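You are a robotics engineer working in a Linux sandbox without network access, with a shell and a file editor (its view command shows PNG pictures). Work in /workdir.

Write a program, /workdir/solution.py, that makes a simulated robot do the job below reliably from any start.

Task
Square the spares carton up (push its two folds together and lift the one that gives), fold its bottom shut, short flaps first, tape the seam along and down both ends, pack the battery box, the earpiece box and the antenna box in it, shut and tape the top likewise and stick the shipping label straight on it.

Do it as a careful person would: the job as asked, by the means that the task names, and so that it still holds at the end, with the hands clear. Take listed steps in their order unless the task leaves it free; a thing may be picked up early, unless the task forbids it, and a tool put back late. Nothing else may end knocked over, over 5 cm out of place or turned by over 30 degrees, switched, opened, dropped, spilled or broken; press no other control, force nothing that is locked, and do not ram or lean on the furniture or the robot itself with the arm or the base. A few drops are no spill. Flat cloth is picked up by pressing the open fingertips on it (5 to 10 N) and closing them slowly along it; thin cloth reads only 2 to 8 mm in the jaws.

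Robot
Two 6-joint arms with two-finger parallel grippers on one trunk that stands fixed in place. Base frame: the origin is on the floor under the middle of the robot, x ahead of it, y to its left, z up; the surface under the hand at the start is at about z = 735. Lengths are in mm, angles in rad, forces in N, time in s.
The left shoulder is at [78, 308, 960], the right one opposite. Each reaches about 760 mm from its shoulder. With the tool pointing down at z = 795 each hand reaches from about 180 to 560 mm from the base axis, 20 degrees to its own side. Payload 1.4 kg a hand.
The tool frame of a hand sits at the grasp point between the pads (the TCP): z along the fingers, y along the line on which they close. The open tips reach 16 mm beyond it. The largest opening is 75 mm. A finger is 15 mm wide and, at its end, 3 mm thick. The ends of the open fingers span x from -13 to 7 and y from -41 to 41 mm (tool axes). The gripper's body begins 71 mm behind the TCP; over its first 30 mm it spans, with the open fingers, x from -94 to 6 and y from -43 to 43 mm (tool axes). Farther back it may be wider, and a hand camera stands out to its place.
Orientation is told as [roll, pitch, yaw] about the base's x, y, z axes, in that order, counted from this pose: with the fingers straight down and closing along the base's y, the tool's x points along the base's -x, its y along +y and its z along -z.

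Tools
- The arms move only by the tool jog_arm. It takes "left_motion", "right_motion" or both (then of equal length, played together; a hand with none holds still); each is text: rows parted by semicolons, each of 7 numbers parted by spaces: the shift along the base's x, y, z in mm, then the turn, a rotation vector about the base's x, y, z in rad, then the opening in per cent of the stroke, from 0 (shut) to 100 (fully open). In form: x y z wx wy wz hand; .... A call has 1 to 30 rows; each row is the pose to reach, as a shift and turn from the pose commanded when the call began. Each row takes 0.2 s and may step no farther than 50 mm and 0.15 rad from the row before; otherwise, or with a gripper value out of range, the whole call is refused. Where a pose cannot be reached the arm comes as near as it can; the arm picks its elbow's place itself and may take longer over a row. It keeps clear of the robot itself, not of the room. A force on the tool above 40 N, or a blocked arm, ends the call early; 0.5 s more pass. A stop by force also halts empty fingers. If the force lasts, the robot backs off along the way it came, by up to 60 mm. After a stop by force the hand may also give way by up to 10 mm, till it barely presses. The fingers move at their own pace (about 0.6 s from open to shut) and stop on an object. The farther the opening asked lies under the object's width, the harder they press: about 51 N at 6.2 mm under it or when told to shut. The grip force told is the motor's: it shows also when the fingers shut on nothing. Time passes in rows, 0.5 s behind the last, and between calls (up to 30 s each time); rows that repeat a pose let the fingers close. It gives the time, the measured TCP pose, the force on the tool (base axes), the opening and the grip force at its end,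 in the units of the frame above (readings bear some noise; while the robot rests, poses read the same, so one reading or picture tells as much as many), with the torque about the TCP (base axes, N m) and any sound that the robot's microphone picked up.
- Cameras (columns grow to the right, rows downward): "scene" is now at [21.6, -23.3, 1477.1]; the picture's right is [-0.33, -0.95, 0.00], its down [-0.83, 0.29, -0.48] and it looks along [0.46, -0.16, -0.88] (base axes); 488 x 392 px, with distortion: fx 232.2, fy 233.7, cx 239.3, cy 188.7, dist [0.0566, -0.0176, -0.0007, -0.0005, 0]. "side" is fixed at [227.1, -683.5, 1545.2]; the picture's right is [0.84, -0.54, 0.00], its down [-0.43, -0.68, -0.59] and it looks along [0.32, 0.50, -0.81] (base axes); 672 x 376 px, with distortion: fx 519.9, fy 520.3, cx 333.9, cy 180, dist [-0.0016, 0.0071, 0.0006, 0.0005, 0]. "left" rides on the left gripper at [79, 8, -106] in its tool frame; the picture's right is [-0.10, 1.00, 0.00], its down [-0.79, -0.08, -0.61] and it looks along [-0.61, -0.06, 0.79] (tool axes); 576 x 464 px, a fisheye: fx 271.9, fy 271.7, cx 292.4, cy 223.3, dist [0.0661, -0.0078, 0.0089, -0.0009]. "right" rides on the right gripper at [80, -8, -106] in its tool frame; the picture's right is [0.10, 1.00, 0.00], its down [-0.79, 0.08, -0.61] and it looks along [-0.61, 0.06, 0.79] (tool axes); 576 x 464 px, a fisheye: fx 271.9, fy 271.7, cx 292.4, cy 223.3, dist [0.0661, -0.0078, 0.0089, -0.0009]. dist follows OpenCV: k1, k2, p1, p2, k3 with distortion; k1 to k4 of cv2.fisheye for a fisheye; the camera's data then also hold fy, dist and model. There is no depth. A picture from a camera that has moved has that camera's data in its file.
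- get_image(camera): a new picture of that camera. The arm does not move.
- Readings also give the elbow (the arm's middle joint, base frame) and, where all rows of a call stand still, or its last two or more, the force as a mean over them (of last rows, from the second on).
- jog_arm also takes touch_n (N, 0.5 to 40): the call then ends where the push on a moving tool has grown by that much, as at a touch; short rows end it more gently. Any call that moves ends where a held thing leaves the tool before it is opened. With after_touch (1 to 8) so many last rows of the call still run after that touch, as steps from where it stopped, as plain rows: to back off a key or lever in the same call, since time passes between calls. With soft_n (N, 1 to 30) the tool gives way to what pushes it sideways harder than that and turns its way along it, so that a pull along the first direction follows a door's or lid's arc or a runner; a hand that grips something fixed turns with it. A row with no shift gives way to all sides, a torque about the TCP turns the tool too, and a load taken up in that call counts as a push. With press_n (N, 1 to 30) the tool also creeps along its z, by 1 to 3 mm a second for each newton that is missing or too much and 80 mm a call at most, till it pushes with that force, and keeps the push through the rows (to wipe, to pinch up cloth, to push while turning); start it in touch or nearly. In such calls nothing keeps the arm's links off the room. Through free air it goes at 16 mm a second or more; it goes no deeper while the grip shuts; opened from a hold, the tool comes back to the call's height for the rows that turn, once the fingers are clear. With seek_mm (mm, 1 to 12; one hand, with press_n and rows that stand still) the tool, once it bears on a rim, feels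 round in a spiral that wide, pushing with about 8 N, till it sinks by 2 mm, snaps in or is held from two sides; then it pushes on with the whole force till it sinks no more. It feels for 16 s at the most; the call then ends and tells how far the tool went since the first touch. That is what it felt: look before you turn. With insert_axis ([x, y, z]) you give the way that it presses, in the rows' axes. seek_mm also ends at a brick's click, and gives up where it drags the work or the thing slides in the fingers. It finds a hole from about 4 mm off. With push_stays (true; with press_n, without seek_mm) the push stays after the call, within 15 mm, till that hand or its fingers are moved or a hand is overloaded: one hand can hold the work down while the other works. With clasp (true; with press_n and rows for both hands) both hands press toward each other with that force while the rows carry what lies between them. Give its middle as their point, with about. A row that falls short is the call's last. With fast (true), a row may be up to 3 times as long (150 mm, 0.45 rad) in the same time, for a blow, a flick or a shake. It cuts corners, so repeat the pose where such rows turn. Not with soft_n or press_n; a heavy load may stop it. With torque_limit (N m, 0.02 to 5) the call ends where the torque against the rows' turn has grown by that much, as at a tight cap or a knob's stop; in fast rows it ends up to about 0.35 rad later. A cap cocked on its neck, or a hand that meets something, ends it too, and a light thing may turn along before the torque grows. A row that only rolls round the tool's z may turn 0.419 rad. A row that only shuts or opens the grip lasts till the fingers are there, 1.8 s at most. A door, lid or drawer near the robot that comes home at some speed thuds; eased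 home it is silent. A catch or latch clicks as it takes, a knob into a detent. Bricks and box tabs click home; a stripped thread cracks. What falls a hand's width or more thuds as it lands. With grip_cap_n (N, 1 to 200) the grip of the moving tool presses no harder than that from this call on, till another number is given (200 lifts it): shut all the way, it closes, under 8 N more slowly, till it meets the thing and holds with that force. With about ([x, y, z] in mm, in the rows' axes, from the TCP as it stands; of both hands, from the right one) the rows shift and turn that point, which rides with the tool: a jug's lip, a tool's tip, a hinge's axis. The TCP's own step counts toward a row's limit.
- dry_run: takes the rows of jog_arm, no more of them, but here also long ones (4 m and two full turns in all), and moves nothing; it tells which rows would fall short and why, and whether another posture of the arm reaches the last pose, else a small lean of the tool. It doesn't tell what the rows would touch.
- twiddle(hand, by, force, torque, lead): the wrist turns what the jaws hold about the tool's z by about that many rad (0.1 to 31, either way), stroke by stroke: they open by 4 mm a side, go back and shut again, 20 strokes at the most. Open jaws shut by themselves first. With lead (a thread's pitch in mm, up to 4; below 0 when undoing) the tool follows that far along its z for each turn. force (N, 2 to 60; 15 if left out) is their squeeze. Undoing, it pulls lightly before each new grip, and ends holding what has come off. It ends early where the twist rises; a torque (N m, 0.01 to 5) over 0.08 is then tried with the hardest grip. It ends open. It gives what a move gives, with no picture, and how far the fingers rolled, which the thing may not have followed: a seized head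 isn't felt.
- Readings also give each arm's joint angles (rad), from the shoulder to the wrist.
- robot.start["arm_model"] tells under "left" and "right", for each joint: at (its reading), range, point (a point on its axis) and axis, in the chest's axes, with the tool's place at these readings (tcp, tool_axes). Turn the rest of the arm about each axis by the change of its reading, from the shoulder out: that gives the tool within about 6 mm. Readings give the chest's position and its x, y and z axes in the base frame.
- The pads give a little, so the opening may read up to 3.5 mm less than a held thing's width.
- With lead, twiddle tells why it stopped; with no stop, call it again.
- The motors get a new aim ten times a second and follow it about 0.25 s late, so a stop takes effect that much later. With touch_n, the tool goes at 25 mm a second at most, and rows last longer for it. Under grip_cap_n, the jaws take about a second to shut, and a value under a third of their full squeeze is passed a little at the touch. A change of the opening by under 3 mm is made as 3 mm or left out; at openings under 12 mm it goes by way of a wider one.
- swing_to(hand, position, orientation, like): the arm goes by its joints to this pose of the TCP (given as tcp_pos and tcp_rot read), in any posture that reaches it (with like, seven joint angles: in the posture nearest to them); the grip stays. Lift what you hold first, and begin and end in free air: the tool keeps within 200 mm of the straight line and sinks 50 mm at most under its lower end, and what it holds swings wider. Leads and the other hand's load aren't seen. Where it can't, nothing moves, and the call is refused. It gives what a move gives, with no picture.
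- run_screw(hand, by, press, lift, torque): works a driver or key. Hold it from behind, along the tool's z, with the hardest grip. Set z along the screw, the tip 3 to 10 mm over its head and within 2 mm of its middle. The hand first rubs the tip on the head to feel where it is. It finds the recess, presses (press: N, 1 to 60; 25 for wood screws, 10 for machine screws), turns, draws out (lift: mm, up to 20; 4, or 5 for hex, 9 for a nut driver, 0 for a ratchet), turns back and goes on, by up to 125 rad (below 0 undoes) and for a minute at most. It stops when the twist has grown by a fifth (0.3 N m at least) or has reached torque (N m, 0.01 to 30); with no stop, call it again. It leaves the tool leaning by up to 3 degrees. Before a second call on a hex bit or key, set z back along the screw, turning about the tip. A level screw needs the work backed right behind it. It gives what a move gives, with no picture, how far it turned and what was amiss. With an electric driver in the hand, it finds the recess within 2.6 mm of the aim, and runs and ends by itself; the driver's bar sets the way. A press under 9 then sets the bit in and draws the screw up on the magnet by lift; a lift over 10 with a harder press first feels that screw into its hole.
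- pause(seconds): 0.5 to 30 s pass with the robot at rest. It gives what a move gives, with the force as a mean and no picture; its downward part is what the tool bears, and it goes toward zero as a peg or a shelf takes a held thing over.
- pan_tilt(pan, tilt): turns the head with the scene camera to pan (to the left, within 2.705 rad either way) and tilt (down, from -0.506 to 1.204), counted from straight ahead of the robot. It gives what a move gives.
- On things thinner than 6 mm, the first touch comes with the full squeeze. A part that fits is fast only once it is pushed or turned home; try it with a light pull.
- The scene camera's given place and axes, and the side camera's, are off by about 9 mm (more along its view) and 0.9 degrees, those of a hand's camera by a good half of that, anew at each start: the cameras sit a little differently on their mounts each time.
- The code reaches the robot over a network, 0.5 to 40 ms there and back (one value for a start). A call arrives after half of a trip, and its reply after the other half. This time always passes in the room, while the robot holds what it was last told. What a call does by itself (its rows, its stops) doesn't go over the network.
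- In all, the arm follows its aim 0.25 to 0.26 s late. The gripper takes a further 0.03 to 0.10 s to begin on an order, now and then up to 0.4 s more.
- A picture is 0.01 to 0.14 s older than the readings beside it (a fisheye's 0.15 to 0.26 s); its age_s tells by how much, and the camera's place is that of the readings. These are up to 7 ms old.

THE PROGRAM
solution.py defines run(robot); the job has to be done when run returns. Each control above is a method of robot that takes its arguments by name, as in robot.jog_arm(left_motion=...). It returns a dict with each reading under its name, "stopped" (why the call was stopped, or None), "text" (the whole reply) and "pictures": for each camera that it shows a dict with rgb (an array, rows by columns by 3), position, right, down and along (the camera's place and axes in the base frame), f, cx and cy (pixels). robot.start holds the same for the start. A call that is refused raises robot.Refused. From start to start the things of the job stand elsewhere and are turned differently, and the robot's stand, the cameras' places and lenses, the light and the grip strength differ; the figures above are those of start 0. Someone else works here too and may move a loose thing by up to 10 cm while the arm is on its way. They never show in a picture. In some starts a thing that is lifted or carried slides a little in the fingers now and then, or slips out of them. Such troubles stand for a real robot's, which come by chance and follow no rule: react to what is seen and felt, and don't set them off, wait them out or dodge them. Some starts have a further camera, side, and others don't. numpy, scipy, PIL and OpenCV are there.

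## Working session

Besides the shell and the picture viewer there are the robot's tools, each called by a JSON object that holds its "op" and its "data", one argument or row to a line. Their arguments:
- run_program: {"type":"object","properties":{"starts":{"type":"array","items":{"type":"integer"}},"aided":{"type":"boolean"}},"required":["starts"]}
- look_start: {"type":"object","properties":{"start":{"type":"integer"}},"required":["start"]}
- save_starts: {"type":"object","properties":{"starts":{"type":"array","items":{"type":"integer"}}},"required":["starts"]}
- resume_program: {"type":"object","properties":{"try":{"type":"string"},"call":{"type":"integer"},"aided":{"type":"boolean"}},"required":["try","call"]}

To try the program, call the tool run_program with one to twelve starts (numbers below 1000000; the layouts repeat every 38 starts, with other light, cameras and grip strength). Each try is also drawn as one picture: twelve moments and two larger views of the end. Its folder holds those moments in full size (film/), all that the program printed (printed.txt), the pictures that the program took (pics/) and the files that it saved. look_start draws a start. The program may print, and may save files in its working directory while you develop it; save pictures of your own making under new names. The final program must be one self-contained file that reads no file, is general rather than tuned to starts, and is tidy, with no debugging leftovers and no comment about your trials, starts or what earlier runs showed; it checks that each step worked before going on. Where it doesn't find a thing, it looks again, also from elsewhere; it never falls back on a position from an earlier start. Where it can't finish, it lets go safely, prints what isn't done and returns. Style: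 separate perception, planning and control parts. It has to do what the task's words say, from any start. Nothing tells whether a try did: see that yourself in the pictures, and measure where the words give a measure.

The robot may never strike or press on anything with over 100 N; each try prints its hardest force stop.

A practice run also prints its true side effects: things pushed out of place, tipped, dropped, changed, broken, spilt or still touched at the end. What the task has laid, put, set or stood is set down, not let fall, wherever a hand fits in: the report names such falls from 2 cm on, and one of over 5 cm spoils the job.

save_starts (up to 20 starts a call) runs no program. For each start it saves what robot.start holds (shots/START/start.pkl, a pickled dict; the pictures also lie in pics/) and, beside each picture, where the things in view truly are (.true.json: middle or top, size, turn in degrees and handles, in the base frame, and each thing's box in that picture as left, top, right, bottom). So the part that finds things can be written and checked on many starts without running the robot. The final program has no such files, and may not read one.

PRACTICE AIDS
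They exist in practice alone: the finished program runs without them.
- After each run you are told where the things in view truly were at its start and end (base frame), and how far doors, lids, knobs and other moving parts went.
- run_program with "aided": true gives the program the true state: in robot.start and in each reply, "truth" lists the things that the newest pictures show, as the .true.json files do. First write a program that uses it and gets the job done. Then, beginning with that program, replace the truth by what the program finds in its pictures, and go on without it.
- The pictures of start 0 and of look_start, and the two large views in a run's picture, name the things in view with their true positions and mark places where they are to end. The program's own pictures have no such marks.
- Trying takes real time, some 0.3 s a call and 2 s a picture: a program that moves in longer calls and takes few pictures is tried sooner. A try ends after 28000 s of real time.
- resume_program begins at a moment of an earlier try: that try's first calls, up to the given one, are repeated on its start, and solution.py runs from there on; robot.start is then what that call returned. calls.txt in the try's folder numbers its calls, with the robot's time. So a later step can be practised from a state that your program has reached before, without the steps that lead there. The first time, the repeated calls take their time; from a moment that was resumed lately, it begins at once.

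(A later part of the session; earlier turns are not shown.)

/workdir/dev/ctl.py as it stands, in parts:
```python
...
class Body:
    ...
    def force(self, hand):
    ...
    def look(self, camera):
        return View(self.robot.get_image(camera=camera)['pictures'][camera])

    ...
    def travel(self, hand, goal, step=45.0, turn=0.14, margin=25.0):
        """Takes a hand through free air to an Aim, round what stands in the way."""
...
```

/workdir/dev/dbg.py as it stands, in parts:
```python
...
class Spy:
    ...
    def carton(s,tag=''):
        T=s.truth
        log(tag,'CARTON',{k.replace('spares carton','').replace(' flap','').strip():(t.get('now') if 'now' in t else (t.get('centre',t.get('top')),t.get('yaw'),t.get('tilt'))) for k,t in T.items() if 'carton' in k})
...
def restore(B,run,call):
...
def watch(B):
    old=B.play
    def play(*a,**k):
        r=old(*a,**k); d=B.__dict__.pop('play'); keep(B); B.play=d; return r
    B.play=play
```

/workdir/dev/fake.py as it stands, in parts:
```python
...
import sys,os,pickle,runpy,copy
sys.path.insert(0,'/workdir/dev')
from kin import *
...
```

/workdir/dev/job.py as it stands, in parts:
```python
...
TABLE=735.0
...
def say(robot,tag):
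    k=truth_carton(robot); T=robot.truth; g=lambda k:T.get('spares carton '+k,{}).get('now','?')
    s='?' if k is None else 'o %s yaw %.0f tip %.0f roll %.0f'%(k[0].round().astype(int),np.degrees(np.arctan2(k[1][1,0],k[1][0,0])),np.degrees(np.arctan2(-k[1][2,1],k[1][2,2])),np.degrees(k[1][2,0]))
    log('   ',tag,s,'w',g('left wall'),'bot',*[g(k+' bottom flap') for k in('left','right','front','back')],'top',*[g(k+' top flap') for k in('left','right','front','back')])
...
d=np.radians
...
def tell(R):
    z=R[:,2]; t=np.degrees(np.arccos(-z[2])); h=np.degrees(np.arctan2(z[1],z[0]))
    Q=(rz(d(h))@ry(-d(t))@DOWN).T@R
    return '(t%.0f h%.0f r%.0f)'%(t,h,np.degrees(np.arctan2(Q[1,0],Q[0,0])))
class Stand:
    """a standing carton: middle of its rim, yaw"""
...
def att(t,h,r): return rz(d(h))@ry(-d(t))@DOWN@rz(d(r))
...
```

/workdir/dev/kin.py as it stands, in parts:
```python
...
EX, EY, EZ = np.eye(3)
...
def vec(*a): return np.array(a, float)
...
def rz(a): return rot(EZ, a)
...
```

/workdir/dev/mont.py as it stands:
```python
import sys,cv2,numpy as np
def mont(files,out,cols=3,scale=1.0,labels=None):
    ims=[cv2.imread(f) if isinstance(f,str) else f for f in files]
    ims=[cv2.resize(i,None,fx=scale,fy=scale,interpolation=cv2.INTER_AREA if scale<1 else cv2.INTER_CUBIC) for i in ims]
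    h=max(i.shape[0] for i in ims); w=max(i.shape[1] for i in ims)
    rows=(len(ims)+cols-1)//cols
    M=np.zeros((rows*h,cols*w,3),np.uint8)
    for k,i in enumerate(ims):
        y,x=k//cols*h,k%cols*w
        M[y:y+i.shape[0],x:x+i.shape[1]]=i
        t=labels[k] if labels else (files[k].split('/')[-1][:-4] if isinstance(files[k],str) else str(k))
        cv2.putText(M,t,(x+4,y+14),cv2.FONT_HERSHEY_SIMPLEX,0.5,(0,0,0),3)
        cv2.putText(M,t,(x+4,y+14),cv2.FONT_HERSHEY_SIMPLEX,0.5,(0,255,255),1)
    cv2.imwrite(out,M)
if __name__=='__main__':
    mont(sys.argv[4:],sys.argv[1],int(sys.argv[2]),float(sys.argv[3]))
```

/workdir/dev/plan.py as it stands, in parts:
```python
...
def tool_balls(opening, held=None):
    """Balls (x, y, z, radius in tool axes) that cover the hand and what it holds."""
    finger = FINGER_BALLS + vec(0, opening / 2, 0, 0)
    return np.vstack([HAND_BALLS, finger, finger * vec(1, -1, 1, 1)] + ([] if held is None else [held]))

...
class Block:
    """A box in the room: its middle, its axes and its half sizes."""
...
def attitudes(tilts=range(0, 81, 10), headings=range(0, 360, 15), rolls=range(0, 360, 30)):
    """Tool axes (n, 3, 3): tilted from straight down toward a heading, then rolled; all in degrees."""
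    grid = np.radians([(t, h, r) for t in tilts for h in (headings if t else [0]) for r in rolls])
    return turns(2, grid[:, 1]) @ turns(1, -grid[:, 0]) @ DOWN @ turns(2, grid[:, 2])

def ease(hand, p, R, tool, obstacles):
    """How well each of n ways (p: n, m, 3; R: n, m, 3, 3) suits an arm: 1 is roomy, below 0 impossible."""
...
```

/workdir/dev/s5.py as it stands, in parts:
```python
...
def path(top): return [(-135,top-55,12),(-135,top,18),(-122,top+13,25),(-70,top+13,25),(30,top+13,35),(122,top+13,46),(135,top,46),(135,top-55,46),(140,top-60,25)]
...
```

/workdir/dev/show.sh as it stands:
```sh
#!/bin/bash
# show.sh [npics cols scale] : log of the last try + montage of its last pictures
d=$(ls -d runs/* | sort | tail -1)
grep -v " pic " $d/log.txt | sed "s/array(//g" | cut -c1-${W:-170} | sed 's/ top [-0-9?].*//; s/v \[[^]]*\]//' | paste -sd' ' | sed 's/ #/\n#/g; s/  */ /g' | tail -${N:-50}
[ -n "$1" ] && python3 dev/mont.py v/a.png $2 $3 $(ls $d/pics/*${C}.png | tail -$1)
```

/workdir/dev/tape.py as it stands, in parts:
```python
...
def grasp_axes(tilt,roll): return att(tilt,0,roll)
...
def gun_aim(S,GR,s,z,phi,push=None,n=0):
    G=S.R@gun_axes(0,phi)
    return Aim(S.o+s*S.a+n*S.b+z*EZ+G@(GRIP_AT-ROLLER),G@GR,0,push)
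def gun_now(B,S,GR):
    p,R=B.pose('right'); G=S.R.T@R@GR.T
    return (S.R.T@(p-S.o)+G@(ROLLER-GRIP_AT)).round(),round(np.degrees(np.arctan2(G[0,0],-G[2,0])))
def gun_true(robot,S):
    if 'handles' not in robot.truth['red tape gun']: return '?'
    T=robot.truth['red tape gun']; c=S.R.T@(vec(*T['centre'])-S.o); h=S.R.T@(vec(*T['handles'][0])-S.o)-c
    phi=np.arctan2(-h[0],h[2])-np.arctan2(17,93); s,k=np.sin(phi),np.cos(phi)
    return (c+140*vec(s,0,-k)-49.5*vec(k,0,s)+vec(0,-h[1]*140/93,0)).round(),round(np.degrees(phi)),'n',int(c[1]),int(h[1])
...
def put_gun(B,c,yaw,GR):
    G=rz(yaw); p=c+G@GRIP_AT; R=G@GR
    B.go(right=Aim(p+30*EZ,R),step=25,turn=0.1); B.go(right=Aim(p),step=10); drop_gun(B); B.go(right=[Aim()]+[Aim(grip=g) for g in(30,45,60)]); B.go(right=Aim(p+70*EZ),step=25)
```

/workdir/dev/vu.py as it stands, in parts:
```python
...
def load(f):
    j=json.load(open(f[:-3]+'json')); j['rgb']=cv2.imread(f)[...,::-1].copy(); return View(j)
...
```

View /workdir/v/a.png

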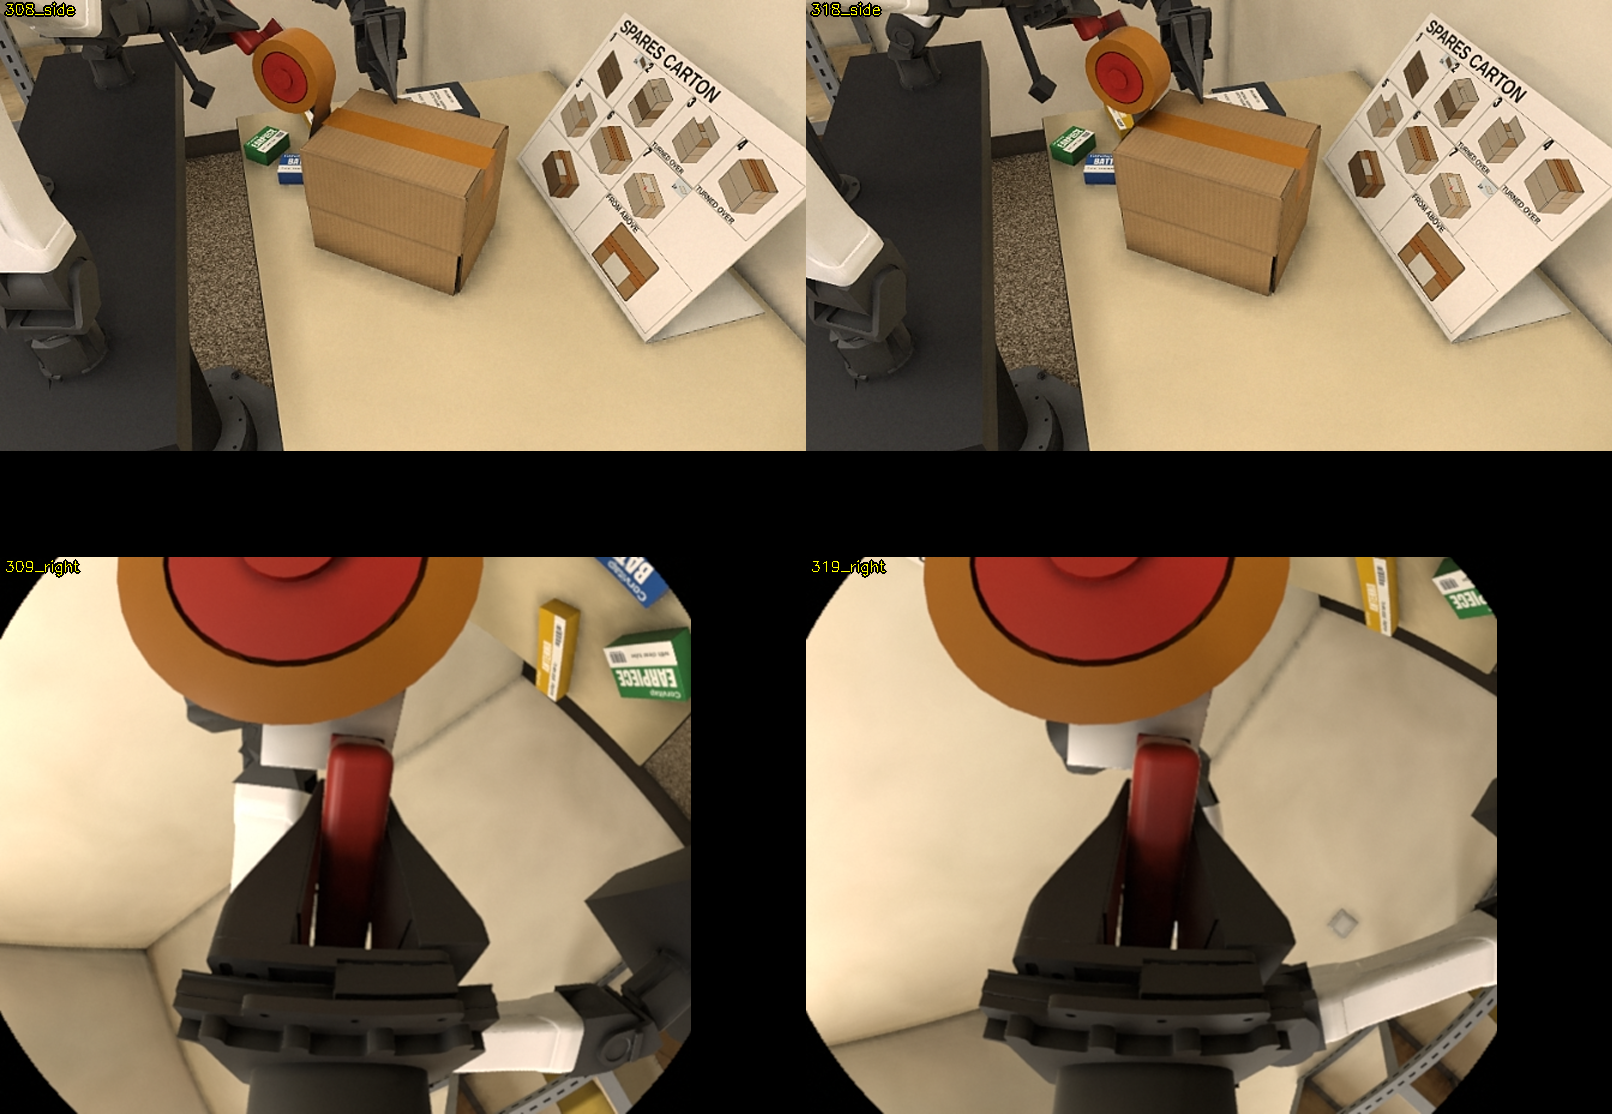

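```bash
cd /workdir
cat > solution.py <<'E'
import sys
sys.path.insert(0,'/workdir/dev')
from tape import *
def run(robot):
    robot=Spy(robot); B=Body(robot); restore(B,'051',258); watch(B)
    S=Stand(488,-98,920,d(-41)); GR=grasp_axes(18,180); G0=grasp_axes(20,0)
    def at(*w,**k):
        B.go(right=gun_aim(S,GR,*w,**k),step=8,turn=0.05); B.look('scene')
        log('   ',w,gun_now(B,S,GR),gun_true(robot,S),S.R.T@B.force('right')); say(robot,'')
    at(-155,-50,35,push=NONE); at(-180,-40,35,push=NONE); B.look('side'); at(-180,50,35,push=NONE)
    B.go(left=Aim(push=NONE)); B.go(left=Aim(B.aim['left'].p+30*EZ+40*S.b)); 
    B.travel('left',Aim(vec(330,330,950),att(20,0,0)))
    B.room['carton']=[Block(S.o-92*EZ,S.R,(124,89,95))]
    c2=vec(442.5,-493.4,764); G=rz(d(42)); B.travel('right',Aim(c2+G@GRIP_AT+100*EZ,G@GR))
    put_gun(B,c2,d(42),GR)
    B.look('scene'); B.look('side')
    B.travel('left',Aim(S.o-230*S.a-40*EZ,att(50,-41,0))); B.look('left')
    log(robot.truth['red tape gun'])
E
python3 dev/fake.py 051 258 | tail -3
```

```text
fake ok
```

{"op": "resume_program", "data": {
  "try": "051_start14",
  "call": 258,
  "aided": true
}}

```text
start 14: the program ran to its end; ended at 386 s after 19 calls; force stops 0; side effects: none; picture: runs/052_start14/film.png
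truly, at the start (base frame, mm): spares carton middle [450.0, -95.0, 737.0], turned -90.0 degrees; battery box middle [361.0, 78.0, 749.0], turned -26.0 degrees; spares carton inside top [405.0, -95.0, 823.0], turned -90.0 degrees; earpiece box middle [301.0, 179.0, 751.0], turned 46.0 degrees; antenna box middle [401.0, 253.0, 748.0], turned -83.0 degrees; shipping label middle [600.0, 150.0, 810.0], turned -90.0 degrees; spares carton front bottom flap middle [356.0, -95.0, 737.0], turned to 0.0 degrees (shut 90.0, open 0.0); spares carton left bottom flap middle [360.0, -60.0, 744.0], turned to 0.0 degrees (shut 90.0, open 0.0); spares carton back bottom flap middle [356.0, -265.0, 747.0], turned to 0.0 degrees (shut 90.0, open 0.0); spares carton left wall middle [450.0, -60.0, 744.0], turned to 2.0 degrees (shut 90.0, open 0.0); spares carton right bottom flap middle [360.0, -300.0, 740.0], turned to -0.0 degrees (shut 90.0, open 0.0); spares carton back wall middle [450.0, -265.0, 747.0], turned to 178.0 degrees (shut 90.0, open 0.0); spares carton right wall middle [450.0, -300.0, 740.0], turned to 2.0 degrees (shut 90.0, open 0.0); label feeder middle [626.0, 150.0, 772.0], turned -90.0 degrees; spares carton left top flap middle [540.0, -60.0, 744.0], turned to 0.0 degrees (shut 90.0, open 0.0); spares carton front top flap middle [544.0, -95.0, 737.0], turned to 0.0 degrees (shut 90.0, open 0.0)
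truly, at the end (base frame, mm): spares carton middle [432.0, -164.0, 871.0], turned -41.0 degrees; battery box middle [359.0, 92.0, 749.0], turned -17.0 degrees; spares carton inside top [489.0, -98.0, 916.0], turned -41.0 degrees; earpiece box middle [301.0, 179.0, 751.0], turned 46.0 degrees; antenna box middle [401.0, 253.0, 748.0], turned -83.0 degrees; shipping label middle [600.0, 150.0, 810.0], turned -90.0 degrees; red tape gun middle [444.0, -484.0, 764.0], turned 43.0 degrees; spares carton left wall middle [397.0, -18.0, 871.0], turned to 90.4 degrees (shut 90.0, open 0.0); spares carton left top flap middle [398.0, -18.0, 782.0], turned to 1.2 degrees (shut 90.0, open 0.0); spares carton left bottom flap middle [430.0, -46.0, 918.0], turned to 90.0 degrees (shut 90.0, open 0.0); spares carton back bottom flap middle [517.0, -65.0, 922.0], turned to 90.3 degrees (shut 90.0, open 0.0); spares carton front bottom flap middle [461.0, -131.0, 922.0], turned to 90.2 degrees (shut 90.0, open 0.0); spares carton back wall middle [545.0, -32.0, 871.0], turned to 89.6 degrees (shut 90.0, open 0.0); spares carton front top flap middle [432.0, -164.0, 778.0], turned to -0.0 degrees (shut 90.0, open 0.0); spares carton back top flap middle [545.0, -33.0, 778.0], turned to 0.9 degrees (shut 90.0, open 0.0); spares carton right bottom flap middle [548.0, -150.0, 918.0], turned to 90.0 degrees (shut 90.0, open 0.0)
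truly, parts that move: spares carton front bottom flap turns from 90 (shut) to 0 (open) degrees: 0 at the start, 0 to 90.3 on the way, 90.2 at the end; spares carton left bottom flap turns from 90 (shut) to 0 (open) degrees: 0 at the start, 0 to 90 on the way, 90 at the end; spares carton back bottom flap turns from 90 (shut) to 0 (open) degrees: 0 at the start, 0 to 90.3 on the way, 90.3 at the end; spares carton left wall turns from 90 (shut) to 0 (open) degrees: 2 at the start, 2 to 90.4 on the way, 90.4 at the end; spares carton right bottom flap turns from 90 (shut) to 0 (open) degrees: -0 at the start, -0 to 90 on the way, 90 at the end; spares carton back wall turns from 90 (shut) to 0 (open) degrees: 178 at the start, 89.6 to 178 on the way, 89.6 at the end; spares carton right wall turns from 90 (shut) to 0 (open) degrees: 2 at the start, 2 to 90.4 on the way, 90.4 at the end; spares carton left top flap turns from 90 (shut) to 0 (open) degrees: 0 at the start, 0 to 1.2 on the way, 1.2 at the end
```

```bash
cd /workdir; W=140 dev/show.sh; D=$(ls -d runs/* | tail -1); python3 dev/mont.py v/a.png 2 1.2 $D/pics/*side.png $(ls $D/pics/*scene.png | tail -1) $D/pics/*left.png
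```

```text
restore err 0.10000000000002274
#259 t362 R [ 309 65 1056] F[ 0 -1 -8] w21.9 (-155, -50, 35) ([-159., 7., -42.]), 34) ([-142., -1., -49.]), 38, 'n', 2, 2) [ 0.6 0.2 -1.2] o [489 -98 871] yaw -41 tip 90 roll 0 w 90.4 bot 90.0 90.0 90.2 90.3
#261 t363 R [ 292 79 1067] F[ 0 -2 -4] w21.9 (-180, -40, 35) ([-179., 8., -30.]), 35) ([-159., -1., -35.]), 39, 'n', 2, 2) [-0.4 -1.1 -0.8] o [489 -98 871] yaw -41 tip 90 roll 0 w 90.4 bot 90.0 90.0 90.2 90.3
#264 t366 R [ 292 80 1153] F[-1 -1 -7] w21.9 (-180, 50, 35) ([-179., 7., 56.]), 35) ([-161., 0., 51.]), 39, 'n', 3, 2) [-0.9 -1.8 -0.1] o [489 -98 871] yaw -41 tip 90 roll 0 w 90.4 bot 90.0 90.0 90.2 90.3
#266 t368 L [498 -2 932] F[ 6 -1 0] w0.0 
#267 t369 L [524 28 966] F[-5 0 0] w0.0 
#268 t372 L [331 328 949] F[5 0 2] w0.0 
#269 t379 R [ 417 -542 866] F[ 0 -1 -5] w21.9 
#270 t380 R [ 421 -543 796] F[-1 1 -3] w21.9 
#271 t381 R [ 419 -544 768] F[ 0 1 -4] w21.9 
#272 t383 R [ 414 -544 762] F[1 0 0] w45.1 
#273 t384 R [ 412 -541 827] F[ 1 0 -2] w45.1 
#276 t386 L [315 53 882] F[1 0 1] w0.0 {'name': 'red tape gun', 'centre': [444.0, -484.0, 764.0], 'size': [307.0, 125.0, 58.0], 'yaw': 43.0, 'tilt': 0, 'foot_top_z': [735.0, 793.0
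```

View /workdir/v/a.png

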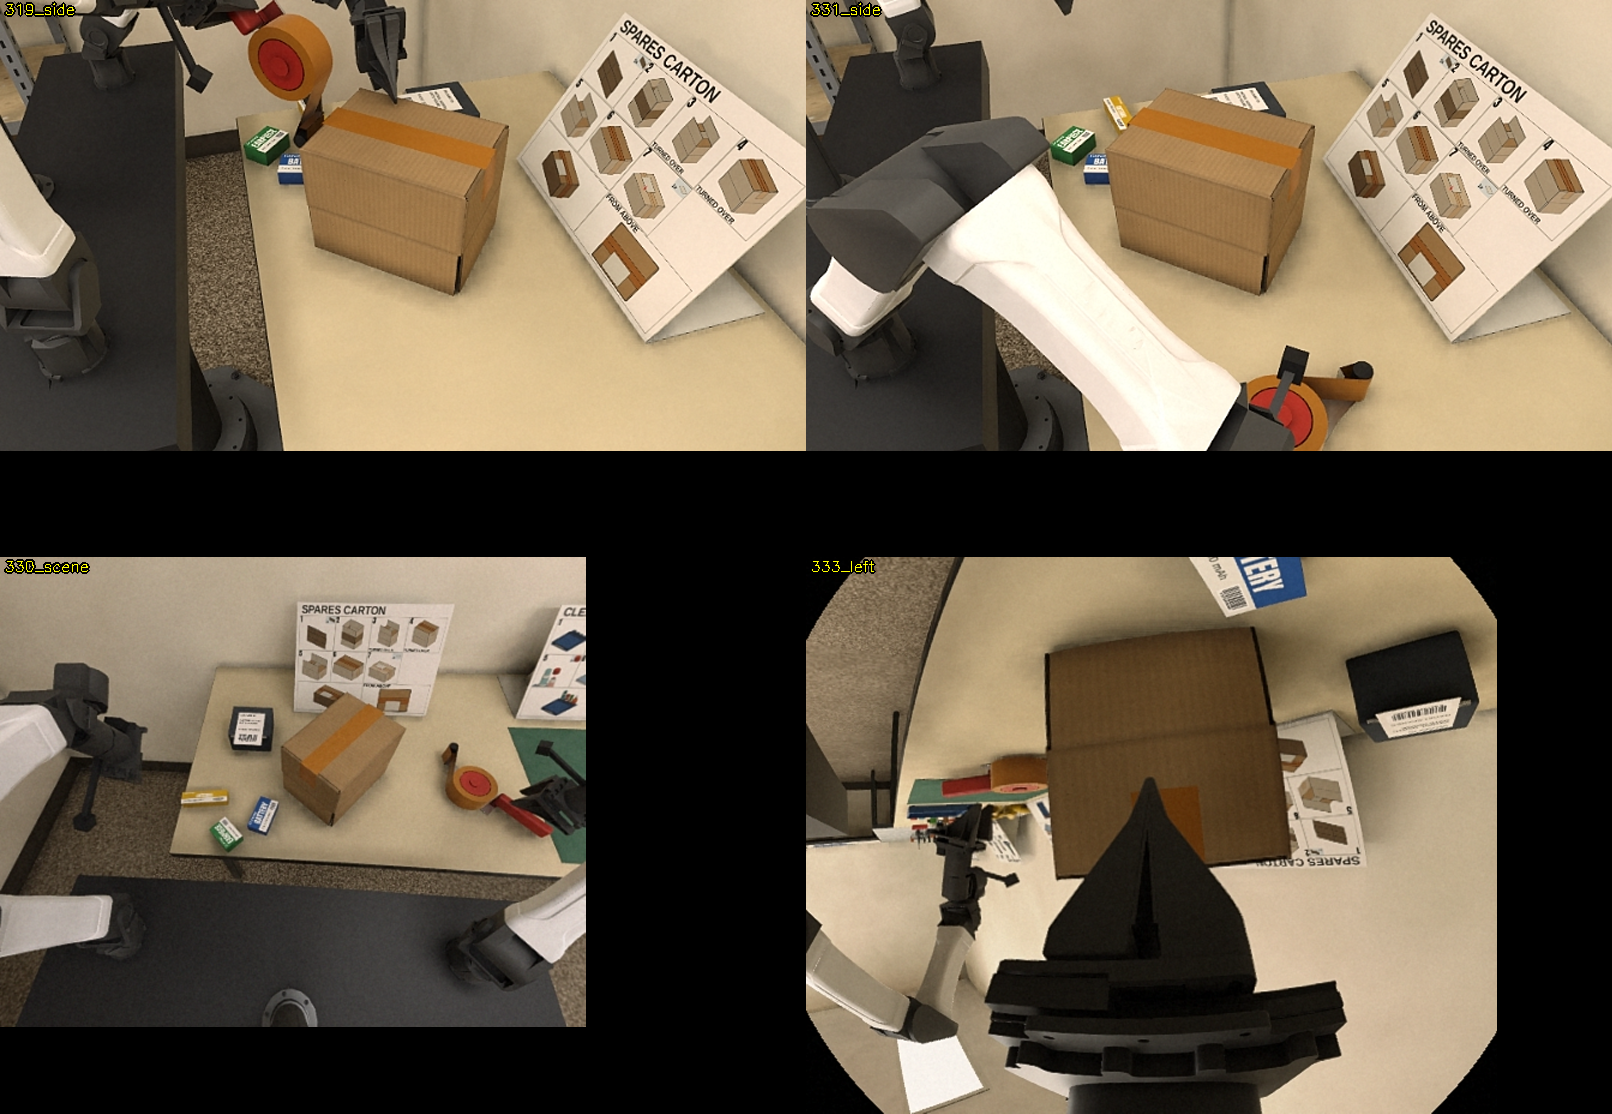

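```bash
cd /workdir
cat > dev/lay.py <<'E'
import json,glob,numpy as np
def layout(i):
    T={}
    for f in glob.glob(f'/workdir/shots/{i}/pics/*.true.json'):
        for t in json.load(open(f))['things']: T[t['name']]=t
    return T
if __name__=='__main__':
  for i in range(38):
    T=layout(i); g=lambda k:('%4d %4d %4d'%(*T[k]['centre'][:2],T[k].get('yaw',0)) if k in T else '      ?       ')
    print('%2d'%i,'|'.join(g(k) for k in('spares carton','label feeder','red tape gun','battery box','earpiece box','antenna box')))
E
python3 dev/lay.py
```

```text
 0       ?       |      ?       |      ?       | 464  -25    2| 484  137  156| 388  114 -113
 1       ?       |      ?       |      ?       | 393   47  164| 531  100  120| 410  171  145
 2  469 -236  -99|      ?       |      ?       | 399  -10  -22| 375  135  -84| 530  -31 -146
 3  537 -185  -95|      ?       |      ?       | 631   -2    3| 654  159 -179| 502  131  165
 4  378  -79  -73|      ?       |      ?       | 313  308  -88| 397  179  120| 423  290  -28
 5  450 -145  -90| 626  100  -90|      ?       | 317  175 -114| 499   41 -142| 459  160   20
 6  471 -204  -91|      ?       |      ?       | 416   49  176| 546  -18  176| 567  146  -29
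 7  516 -115  -98|      ?       |      ?       | 405   62   -1| 508  115  -28| 386  197   42
 8  450 -195  -90| 626   50  -90|      ?       | 331   51   -3| 438   29   89| 401  153 -157
 9  425 -102  -66|      ?       | 494 -480   19| 307  153  -84| 514  145   52| 501  250  180
10  500 -145  -90|      ?       |      ?       | 395   60    0| 520   89   39| 380  157  -27
11  474 -201  -92| 662   10  -88|      ?       | 440  -18  174| 542   96   19| 455   97 -101
12  461 -180 -105|      ?       |      ?       | 496   35   48| 590  124   93| 365   77  159
13  488 -232 -110|      ?       |      ?       | 403   66  146| 523    9 -160| 650  102   -4
14  450  -95  -90| 626  150  -90|      ?       | 361   78  -26| 301  179   46| 401  253  -83
15  408 -106   -5| 617  274 -105|      ?       | 398  149 -104| 457  266   28| 347  303   59
16  371 -128  -64|      ?       |      ?       | 467  142  -66| 465  250  -78| 334  143   19
17  443 -152 -105|      ?       |      ?       | 332   86  -59| 467   72   -9| 459  176 -180
18  515 -261  -92|      ?       |      ?       | 454  -61  -18| 604  -65  -56| 442   84  110
19  421 -137  -84|      ?       |      ?       | 276   40 -165| 465   57   20| 415  178  -32
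20  418 -141  -83|      ?       |      ?       | 487  196  176| 365   75   65| 625  212   32
21  405 -264  -59|      ?       | 515 -600   15| 372  123  168| 294  -25  -20| 491  -24  107
22  389 -172  -84|      ?       |      ?       | 391   19  104| 530  144  -97| 401  154  104
23  400  -95  -90| 576  150  -90| 414 -516   10| 295  110    0| 443   87  -73| 368  259    5
24  450 -195  -90|      ?       |      ?       | 461  121 -107| 509  -30   95| 310  107  128
25  384 -200  -78|      ?       | 486 -557    4| 434  163  146| 438    7  -88| 310   36  -66
26  500 -195  -90|      ?       |      ?       | 347   57   64| 548  -11 -172| 541  149  157
27  400 -195  -90|      ?       |      ?       | 413   -3 -147| 492  173    6| 275  130  -44
28  432 -117  -75|      ?       |      ?       | 319  130 -111| 474   83  -88| 442  235 -121
29  474  -96  -81|      ?       |      ?       | 420  120   82| 531  117   64| 405  250   76
30  378 -159  -68|      ?       |      ?       | 296  178  -69| 503   56 -156| 541  182   -9
31  511 -139  -90|      ?       |      ?       | 592  181   49| 577   54 -124| 447   90   91
32  455  -82  -75|      ?       |      ?       | 412  124  -50| 558  122  125| 470  230   18
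33  500 -245  -90|      ?       |      ?       | 371  110   52| 551  -76   65| 493   76  120
34  447 -221  -91|      ?       |      ?       | 378    4  106| 489   42   53| 380  157  142
35  360  -89  -82| 666  153 -106|      ?       | 339  114  107| 393  228   94| 500  185   65
36  421 -185  -78|      ?       |      ?       | 314  139  -75| 420   17 -120| 461  172   36
37  340 -128  -86|      ?       |      ?       | 299  106   27| 467  172   49| 343  222 -161
```

```bash
cd /workdir; python3 - <<'E'
import sys; sys.path.insert(0,'dev')
from lay import *
import os,pickle
for i in range(38):
    T=layout(i); st=pickle.load(open(f'shots/{i}/start.pkl','rb'))
    print('%2d'%i,'side' if 'side' in st['pictures'] else '    ',[ (k.split()[-1],[int(x) for x in t.get('centre',t.get('top'))],t.get('yaw')) for k,t in T.items() if not('box' in k or 'flap' in k or 'wall' in k or 'inside' in k or 'gun' in k)])
E
python3 dev/mont.py v/a.png 4 0.9 $(for i in 0 1 3 4 9 12 13 15 18 21 27 35; do ls shots/$i/pics/*scene.png; done)
```

```text
 0 side [('label', [650, 50, 810], -90.0)]
 1 side [('label', [673, 112, 810], -71.0)]
 2 side [('carton', [469, -236, 737], -99.0), ('label', [665, 59, 810], -88.0)]
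 3 side [('carton', [537, -185, 737], -95.0), ('label', [776, 73, 810], -72.0)]
 4 side [('carton', [378, -79, 737], -73.0), ('label', [558, 172, 810], -64.0)]
 5 side [('carton', [450, -145, 737], -90.0), ('label', [600, 100, 810], -90.0), ('feeder', [626, 100, 772], -90.0)]
 6 side [('carton', [471, -204, 737], -91.0), ('label', [679, 94, 810], -89.0)]
 7 side [('carton', [516, -115, 737], -98.0), ('label', [688, 81, 810], -109.0)]
 8 side [('carton', [450, -195, 737], -90.0), ('label', [600, 50, 810], -90.0), ('feeder', [626, 50, 772], -90.0)]
 9 side [('carton', [425, -102, 737], -66.0), ('label', [639, 116, 810], -74.0)]
10 side [('carton', [500, -145, 737], -90.0), ('label', [650, 100, 810], -90.0)]
11 side [('carton', [474, -201, 737], -92.0), ('label', [636, 9, 810], -88.0), ('feeder', [662, 10, 772], -88.0)]
12 side [('carton', [461, -180, 737], -105.0), ('label', [603, 3, 810], -95.0)]
13 side [('carton', [488, -232, 737], -110.0), ('label', [654, -9, 810], -105.0)]
14 side [('carton', [450, -95, 737], -90.0), ('label', [600, 150, 810], -90.0), ('feeder', [626, 150, 772], -90.0)]
15 side [('carton', [408, -106, 737], -5.0), ('label', [592, 280, 810], -105.0), ('feeder', [617, 274, 772], -105.0)]
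16 side [('carton', [371, -128, 737], -64.0), ('label', [638, 123, 810], -70.0)]
17 side [('carton', [443, -152, 737], -105.0), ('label', [628, 126, 810], -61.0)]
18 side [('carton', [515, -261, 737], -92.0), ('label', [718, 52, 810], -73.0)]
19 side [('carton', [421, -137, 737], -84.0), ('label', [576, 100, 810], -69.0)]
20 side [('carton', [418, -141, 737], -83.0), ('label', [577, 85, 810], -102.0)]
21 side [('carton', [405, -264, 737], -59.0), ('label', [626, 75, 810], -86.0), ('leaflet', [756, -222, 868], -87.0)]
22 side [('carton', [389, -172, 737], -84.0), ('label', [634, 22, 810], -104.0)]
23 side [('carton', [400, -95, 737], -90.0), ('label', [550, 150, 810], -90.0), ('feeder', [576, 150, 772], -90.0)]
24 side [('carton', [450, -195, 737], -90.0), ('label', [600, 50, 810], -90.0)]
25 side [('carton', [384, -200, 737], -78.0), ('label', [594, 106, 810], -94.0), ('leaflet', [772, -207, 868], -84.0)]
26 side [('carton', [500, -195, 737], -90.0), ('label', [650, 50, 810], -90.0)]
27 side [('carton', [400, -195, 737], -90.0), ('label', [550, 50, 810], -90.0)]
28 side [('carton', [432, -117, 737], -75.0), ('label', [645, 165, 810], -118.0)]
29 side [('carton', [474, -96, 737], -81.0), ('label', [672, 184, 810], -61.0)]
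30 side [('carton', [378, -159, 737], -68.0), ('label', [608, 64, 810], -103.0)]
31 side [('carton', [511, -139, 737], -90.0), ('label', [727, 145, 810], -81.0)]
32 side [('carton', [455, -82, 737], -75.0), ('label', [674, 203, 810], -104.0)]
33 side [('carton', [500, -245, 737], -90.0), ('label', [650, 0, 810], -90.0)]
34 side [('carton', [447, -221, 737], -91.0), ('label', [611, 47, 810], -66.0)]
35 side [('carton', [360, -89, 737], -82.0), ('label', [641, 160, 810], -106.0), ('feeder', [666, 153, 772], -106.0)]
36 side [('carton', [421, -185, 737], -78.0), ('label', [598, 159, 810], -95.0)]
37 side [('carton', [340, -128, 737], -86.0), ('label', [602, 131, 810], -108.0)]
```

View /workdir/v/a.png

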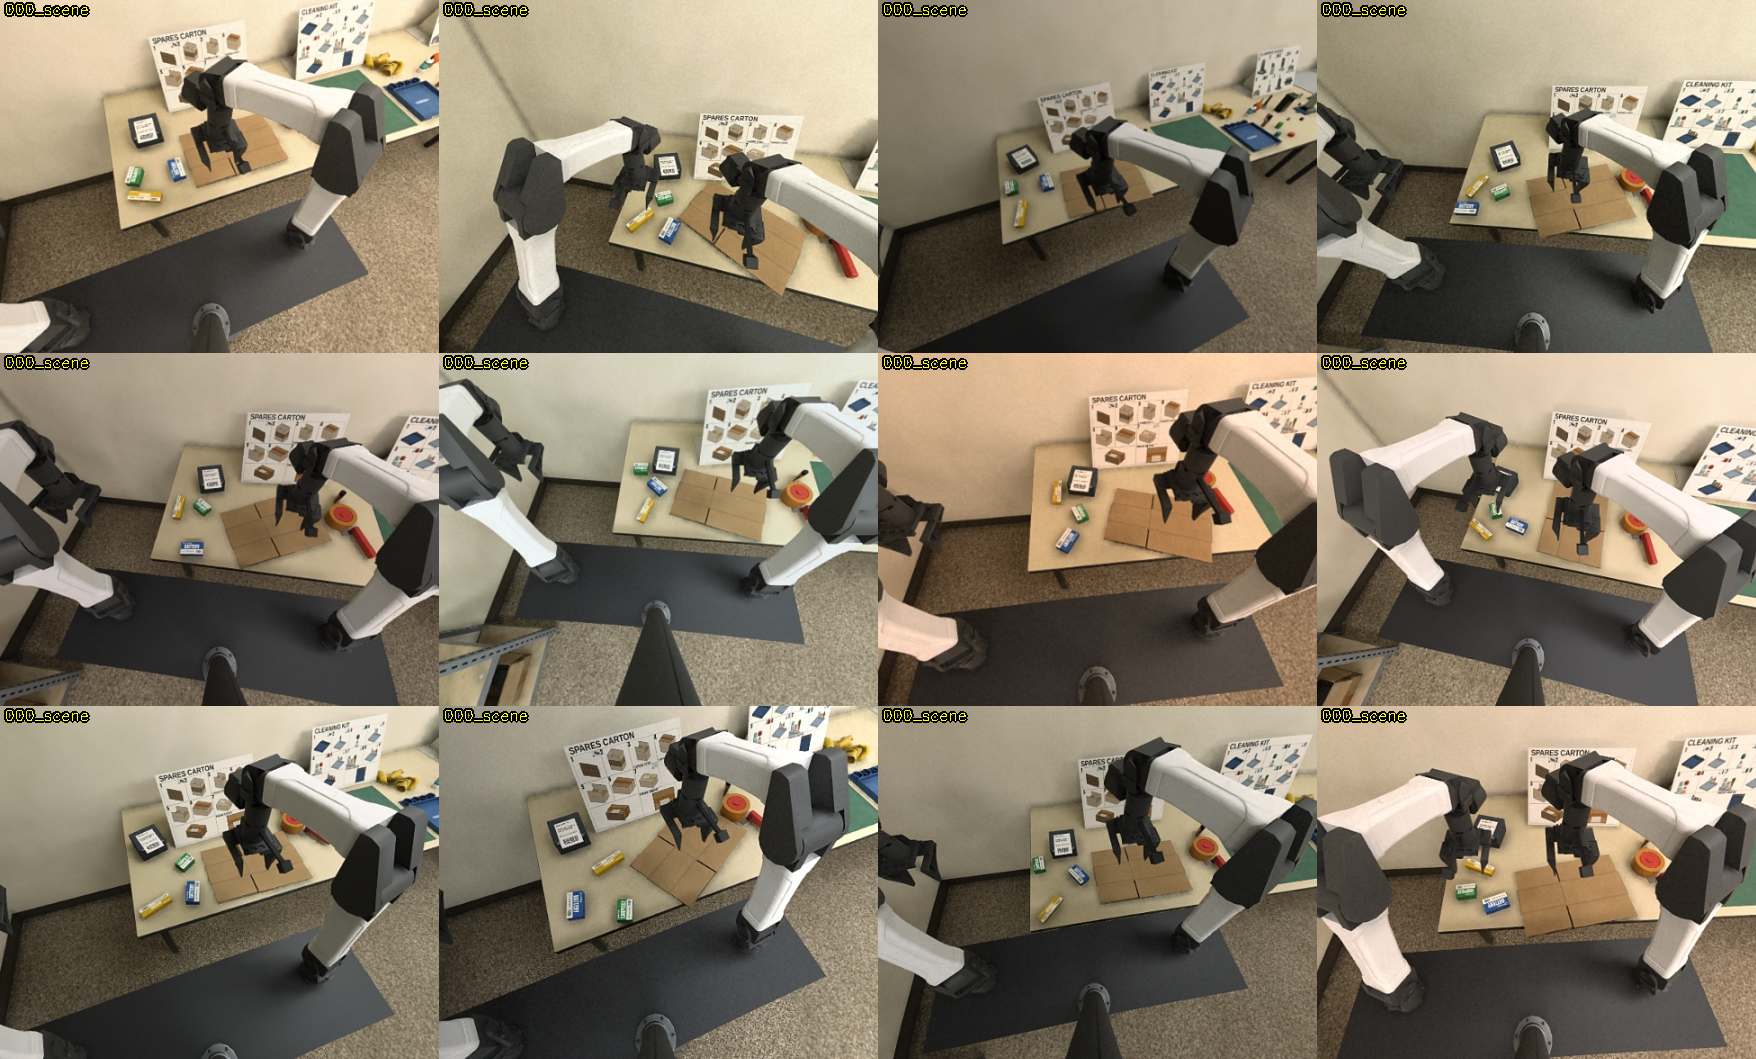

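```bash
cd /workdir; cat > dev/roll.py <<'E'
from tape import *
def roll_frames(S,goal,yaw1):
    """poses (middle, axes, share of the turn) of the standing carton as it is rolled away from the robot on to its side"""
    H=185.; out=[]
    p0=vec(*S.o[:2],TABLE)+89*S.b; yaw0=np.arctan2(S.a[1],S.a[0]); p1=vec(*goal,TABLE)-rz(yaw1)@vec(0,H/2,0)
    for a,k,dz in((0,0,0),(12,0,1),(25,0,2),(40,0.1,4),(55,0.5,15),(65,1,15),(68,1,0),(79,1,0),(90,1,0)):
        C=rz(yaw0+(yaw1-yaw0)*k)@rx(-d(a)); out.append((p0+(p1-p0)*k+dz*EZ+C@vec(0,-89,H/2),C,a,(yaw1-yaw0)*k))
    return out
def clasp_plan(S,frames,hand,obstacles,at=(-60,28)):
    sign=1 if hand=='right' else -1
    R0=attitudes(range(10,91,10),range(0,360,10),range(0,360,30)); R0=R0[(R0[:,:,2]@S.a)*sign<-0.4]
    best=(-9,)
    tool=tool_balls(0); body=np.delete(tool,[6,10],0)
    for rho in(0,.33,.66,1):
        R=np.stack([rz(y)@rot(S.a,-rho*d(a))@R0 for _,_,a,y in frames],1)
        T=np.array([o+C@vec(sign*125,*at) for o,C,_,_ in frames]); P=T-16*R[...,2]
        sc=ease(hand,P,R,tool,obstacles)
        for i,(o,C,_,_) in enumerate(frames):
            g=(Block(o,C,(123.5,89,92.5)).gap(P[:,i,None]+body[:,:3]@np.swapaxes(R[:,i],-1,-2))-body[:,3])
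            sc=np.minimum(sc,((g+5)/np.linalg.norm(body[:,:3]-vec(0,0,16),axis=1)).min(-1)/0.25)
            sc=np.minimum(sc,-sign*(R[:,i,:,2]@C[:,0])/0.8)
        i=sc.argmax(); log('clasp',hand,rho,'%.2f'%sc[i],tell(R[i,0]),tell(R[i,-1]))
        if sc[i]>best[0]: best=sc[i],P[i],R[i]
    return best
E
cat > dev/t1.py <<'E'
import sys; sys.path.insert(0,'/workdir/dev')
import roll
from roll import *
roll.log=print
tab=[Block((700,0,700),np.eye(3),(500,1200,35))]
for (x,y,yaw),goal,y1 in(((489,-98,-41),(480,-120),-70),((490,-140,-35),(480,-140),-70),((490,-140,-35),(480,-140),-90),((490,-180,-35),(480,-140),-50)):
    S=Stand(x,y,920,d(yaw)); F=roll_frames(S,goal,d(y1)); print(x,y,yaw,goal,y1,[f[0].round() for f in F[2:5]])
    for h in HANDS: clasp_plan(S,F,h,tab)
E
time python3 dev/t1.py
```

```text
489 -98 -41 (480, -120) -70 [array([520., -62., 858.]), array([526., -49., 867.]), array([491., -77., 876.])]
clasp left 0 1.17 (t70 h-40 r-0) (t70 h-69 r0)
clasp left 0.33 1.17 (t70 h-40 r-0) (t72 h-79 r-31)
clasp left 0.66 1.15 (t70 h-30 r-0) (t71 h-82 r-63)
clasp left 1 1.05 (t70 h-20 r-0) (t70 h-91 r-97)
clasp right 0 0.50 (t80 h80 r30) (t80 h51 r30)
clasp right 0.33 0.42 (t80 h80 r150) (t55 h58 r168)
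clasp right 0.66 -0.03 (t80 h80 r150) (t35 h81 r-160)
clasp right 1 -1.00 (t30 h110 r-90) (t76 h173 r26)
490 -140 -35 (480, -140) -70 [array([ 517., -101.,  858.]), array([521., -84., 867.]), array([ 487., -104.,  876.])]
clasp left 0 1.17 (t70 h-30 r-0) (t70 h-65 r-0)
clasp left 0.33 1.17 (t70 h-30 r-0) (t70 h-76 r-32)
clasp left 0.66 1.17 (t70 h-30 r-0) (t76 h-85 r-62)
clasp left 1 0.93 (t70 h-20 r-0) (t76 h-91 r-95)
clasp right 0 -0.33 (t80 h80 r0) (t80 h45 r0)
clasp right 0.33 -0.33 (t80 h80 r0) (t54 h51 r15)
clasp right 0.66 -0.51 (t80 h80 r0) (t31 h74 r45)
clasp right 1 -1.00 (t30 h110 r-120) (t73 h175 r1)
490 -140 -35 (480, -140) -90 [array([ 517., -101.,  858.]), array([520., -81., 867.]), array([486., -92., 876.])]
clasp left 0 1.17 (t70 h-30 r-0) (t70 h-85 r-0)
clasp left 0.33 1.05 (t60 h-20 r30) (t57 h-94 r-5)
clasp left 0.66 0.62 (t70 h0 r30) (t50 h-91 r-36)
clasp left 1 -0.00 (t90 h-30 r-0) (t85 h-90 r-90)
clasp right 0 -0.33 (t80 h80 r0) (t80 h25 r0)
clasp right 0.33 -0.33 (t80 h80 r0) (t54 h31 r15)
clasp right 0.66 -0.33 (t80 h80 r0) (t31 h54 r45)
clasp right 1 -0.82 (t80 h80 r150) (t27 h113 r-100)
490 -180 -35 (480, -140) -50 [array([ 517., -141.,  858.]), array([ 523., -123.,  867.]), array([ 492., -135.,  876.])]
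clasp left 0 1.17 (t70 h-40 r-0) (t70 h-55 r0)
clasp left 0.33 1.17 (t70 h-30 r-0) (t70 h-56 r-32)
clasp left 0.66 1.17 (t70 h-30 r-0) (t76 h-65 r-62)
clasp left 1 1.06 (t60 h-30 r30) (t86 h-80 r-63)
clasp right 0 -0.69 (t50 h90 r-150) (t50 h75 r-150)
clasp right 0.33 -1.00 (t30 h110 r-90) (t27 h154 r-25)
clasp right 0.66 -1.00 (t30 h110 r-90) (t47 h-174 r14)
clasp right 1 -1.00 (t30 h110 r-90) (t73 h-165 r31)
real	0m1.497s
user	0m1.152s
sys	0m0.204s
```

```bash
cd /workdir; sed -i 's/\*sign<-0.4\]/*sign<-0.15]/; s|sc=np.minimum(sc,-sign\*(R\[:,i,:,2\]@C\[:,0\])/0.8)|sc=np.minimum(sc,-sign*(R[:,i,:,2]@C[:,0])/0.35)|' dev/roll.py; python3 dev/t1.py | grep -v left
```

```text
489 -98 -41 (480, -120) -70 [array([520., -62., 858.]), array([526., -49., 867.]), array([491., -77., 876.])]
clasp right 0 0.85 (t70 h70 r120) (t70 h41 r120)
clasp right 0.33 0.96 (t70 h70 r120) (t43 h50 r135)
clasp right 0.66 0.58 (t80 h70 r120) (t28 h68 r160)
clasp right 1 -0.09 (t90 h60 r120) (t11 h110 r-150)
490 -140 -35 (480, -140) -70 [array([ 517., -101.,  858.]), array([521., -84., 867.]), array([ 487., -104.,  876.])]
clasp right 0 0.50 (t60 h70 r120) (t60 h35 r120)
clasp right 0.33 0.68 (t70 h70 r120) (t42 h41 r131)
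clasp right 0.66 0.51 (t80 h70 r120) (t25 h57 r152)
clasp right 1 -0.29 (t90 h70 r120) (t15 h110 r-150)
490 -140 -35 (480, -140) -90 [array([ 517., -101.,  858.]), array([520., -81., 867.]), array([486., -92., 876.])]
clasp right 0 0.50 (t60 h70 r120) (t60 h15 r120)
clasp right 0.33 0.59 (t70 h70 r120) (t42 h21 r131)
clasp right 0.66 0.50 (t80 h70 r120) (t25 h37 r152)
clasp right 1 0.19 (t90 h70 r60) (t15 h90 r150)
490 -180 -35 (480, -140) -50 [array([ 517., -141.,  858.]), array([ 523., -123.,  867.]), array([ 492., -135.,  876.])]
clasp right 0 0.49 (t70 h70 r120) (t70 h55 r120)
clasp right 0.33 0.40 (t80 h70 r120) (t52 h59 r129)
clasp right 0.66 -0.04 (t80 h70 r150) (t25 h77 r-178)
clasp right 1 -1.00 (t10 h150 r120) (t91 h-150 r-155)
```

```bash
cd /workdir; cat > solution.py <<'E'
import sys
sys.path.insert(0,'/workdir/dev')
from roll import *
def run(robot):
    robot=Spy(robot); B=Body(robot); restore(B,'052',273); watch(B)
    S=Stand(489,-98,920,d(-41)); B.room['carton']=[Block(S.o-92*EZ,S.R,(124,89,95))]
    B.room['red tape gun']=[Block((444,-484,764),rz(d(43)),(154,63,30))]
    F=roll_frames(S,(470,-130),d(-75)); things=[b for k,v in B.room.items() if k!='carton' for b in v]
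    W={h:clasp_plan(S,F,h,things)[1:] for h in HANDS}; sg={'left':1,'right':-1}
    for h in HANDS:
        P,R=W[h]; B.point[h]=16*EZ; B.travel(h,Aim(P[0]-sg[h]*25*S.a,R[0],0))
    step=lambda i,f=5:{h:Aim(W[h][0][i],W[h][1][i],0,sg[h]*f*F[i][1][:,0]) for h in HANDS}
    B.go(**step(0,0),step=8); B.go(**step(0),ramp=1.5); B.look('scene'); say(robot,'clasped'); B.look('side')
    for i in range(1,len(F)):
        B.go(**step(i),step=12,turn=0.05); B.look('scene'); say(robot,F[i][2]); log(F[i][0],B.force('left'),B.force('right'))
        if i in(3,5): B.look('side')
    B.go(**step(i,0),ramp=2); B.go(**{h:Aim(W[h][0][i]-sg[h]*25*F[i][1][:,0]) for h in HANDS},step=10); B.look('scene'); say(robot,'end'); B.look('side')
E
python3 dev/fake.py 052 273 | tail -3; grep clasp /tmp/fk/log.txt
```

```text
fake ok
clasp left 0 1.52 (t70 h-40 r-0) (t70 h-74 r0)
clasp left 0.33 1.48 (t60 h-40 r60) (t64 h-90 r26)
clasp left 0.66 1.21 (t70 h-30 r-0) (t71 h-87 r-63)
clasp left 1 0.96 (t70 h-20 r-0) (t70 h-96 r-97)
clasp right 0 0.85 (t70 h70 r120) (t70 h36 r120)
clasp right 0.33 0.93 (t70 h70 r120) (t43 h45 r135)
clasp right 0.66 0.55 (t90 h60 r90) (t32 h36 r108)
clasp right 1 0.16 (t90 h60 r90) (t11 h105 r180)
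    clasped o [489 -98 871] yaw -41 tip 90 roll 0 w 90.4 bot 90.0 90.0 90.2 90.3 top 1.2 -0.0 -0.0 0.9
```

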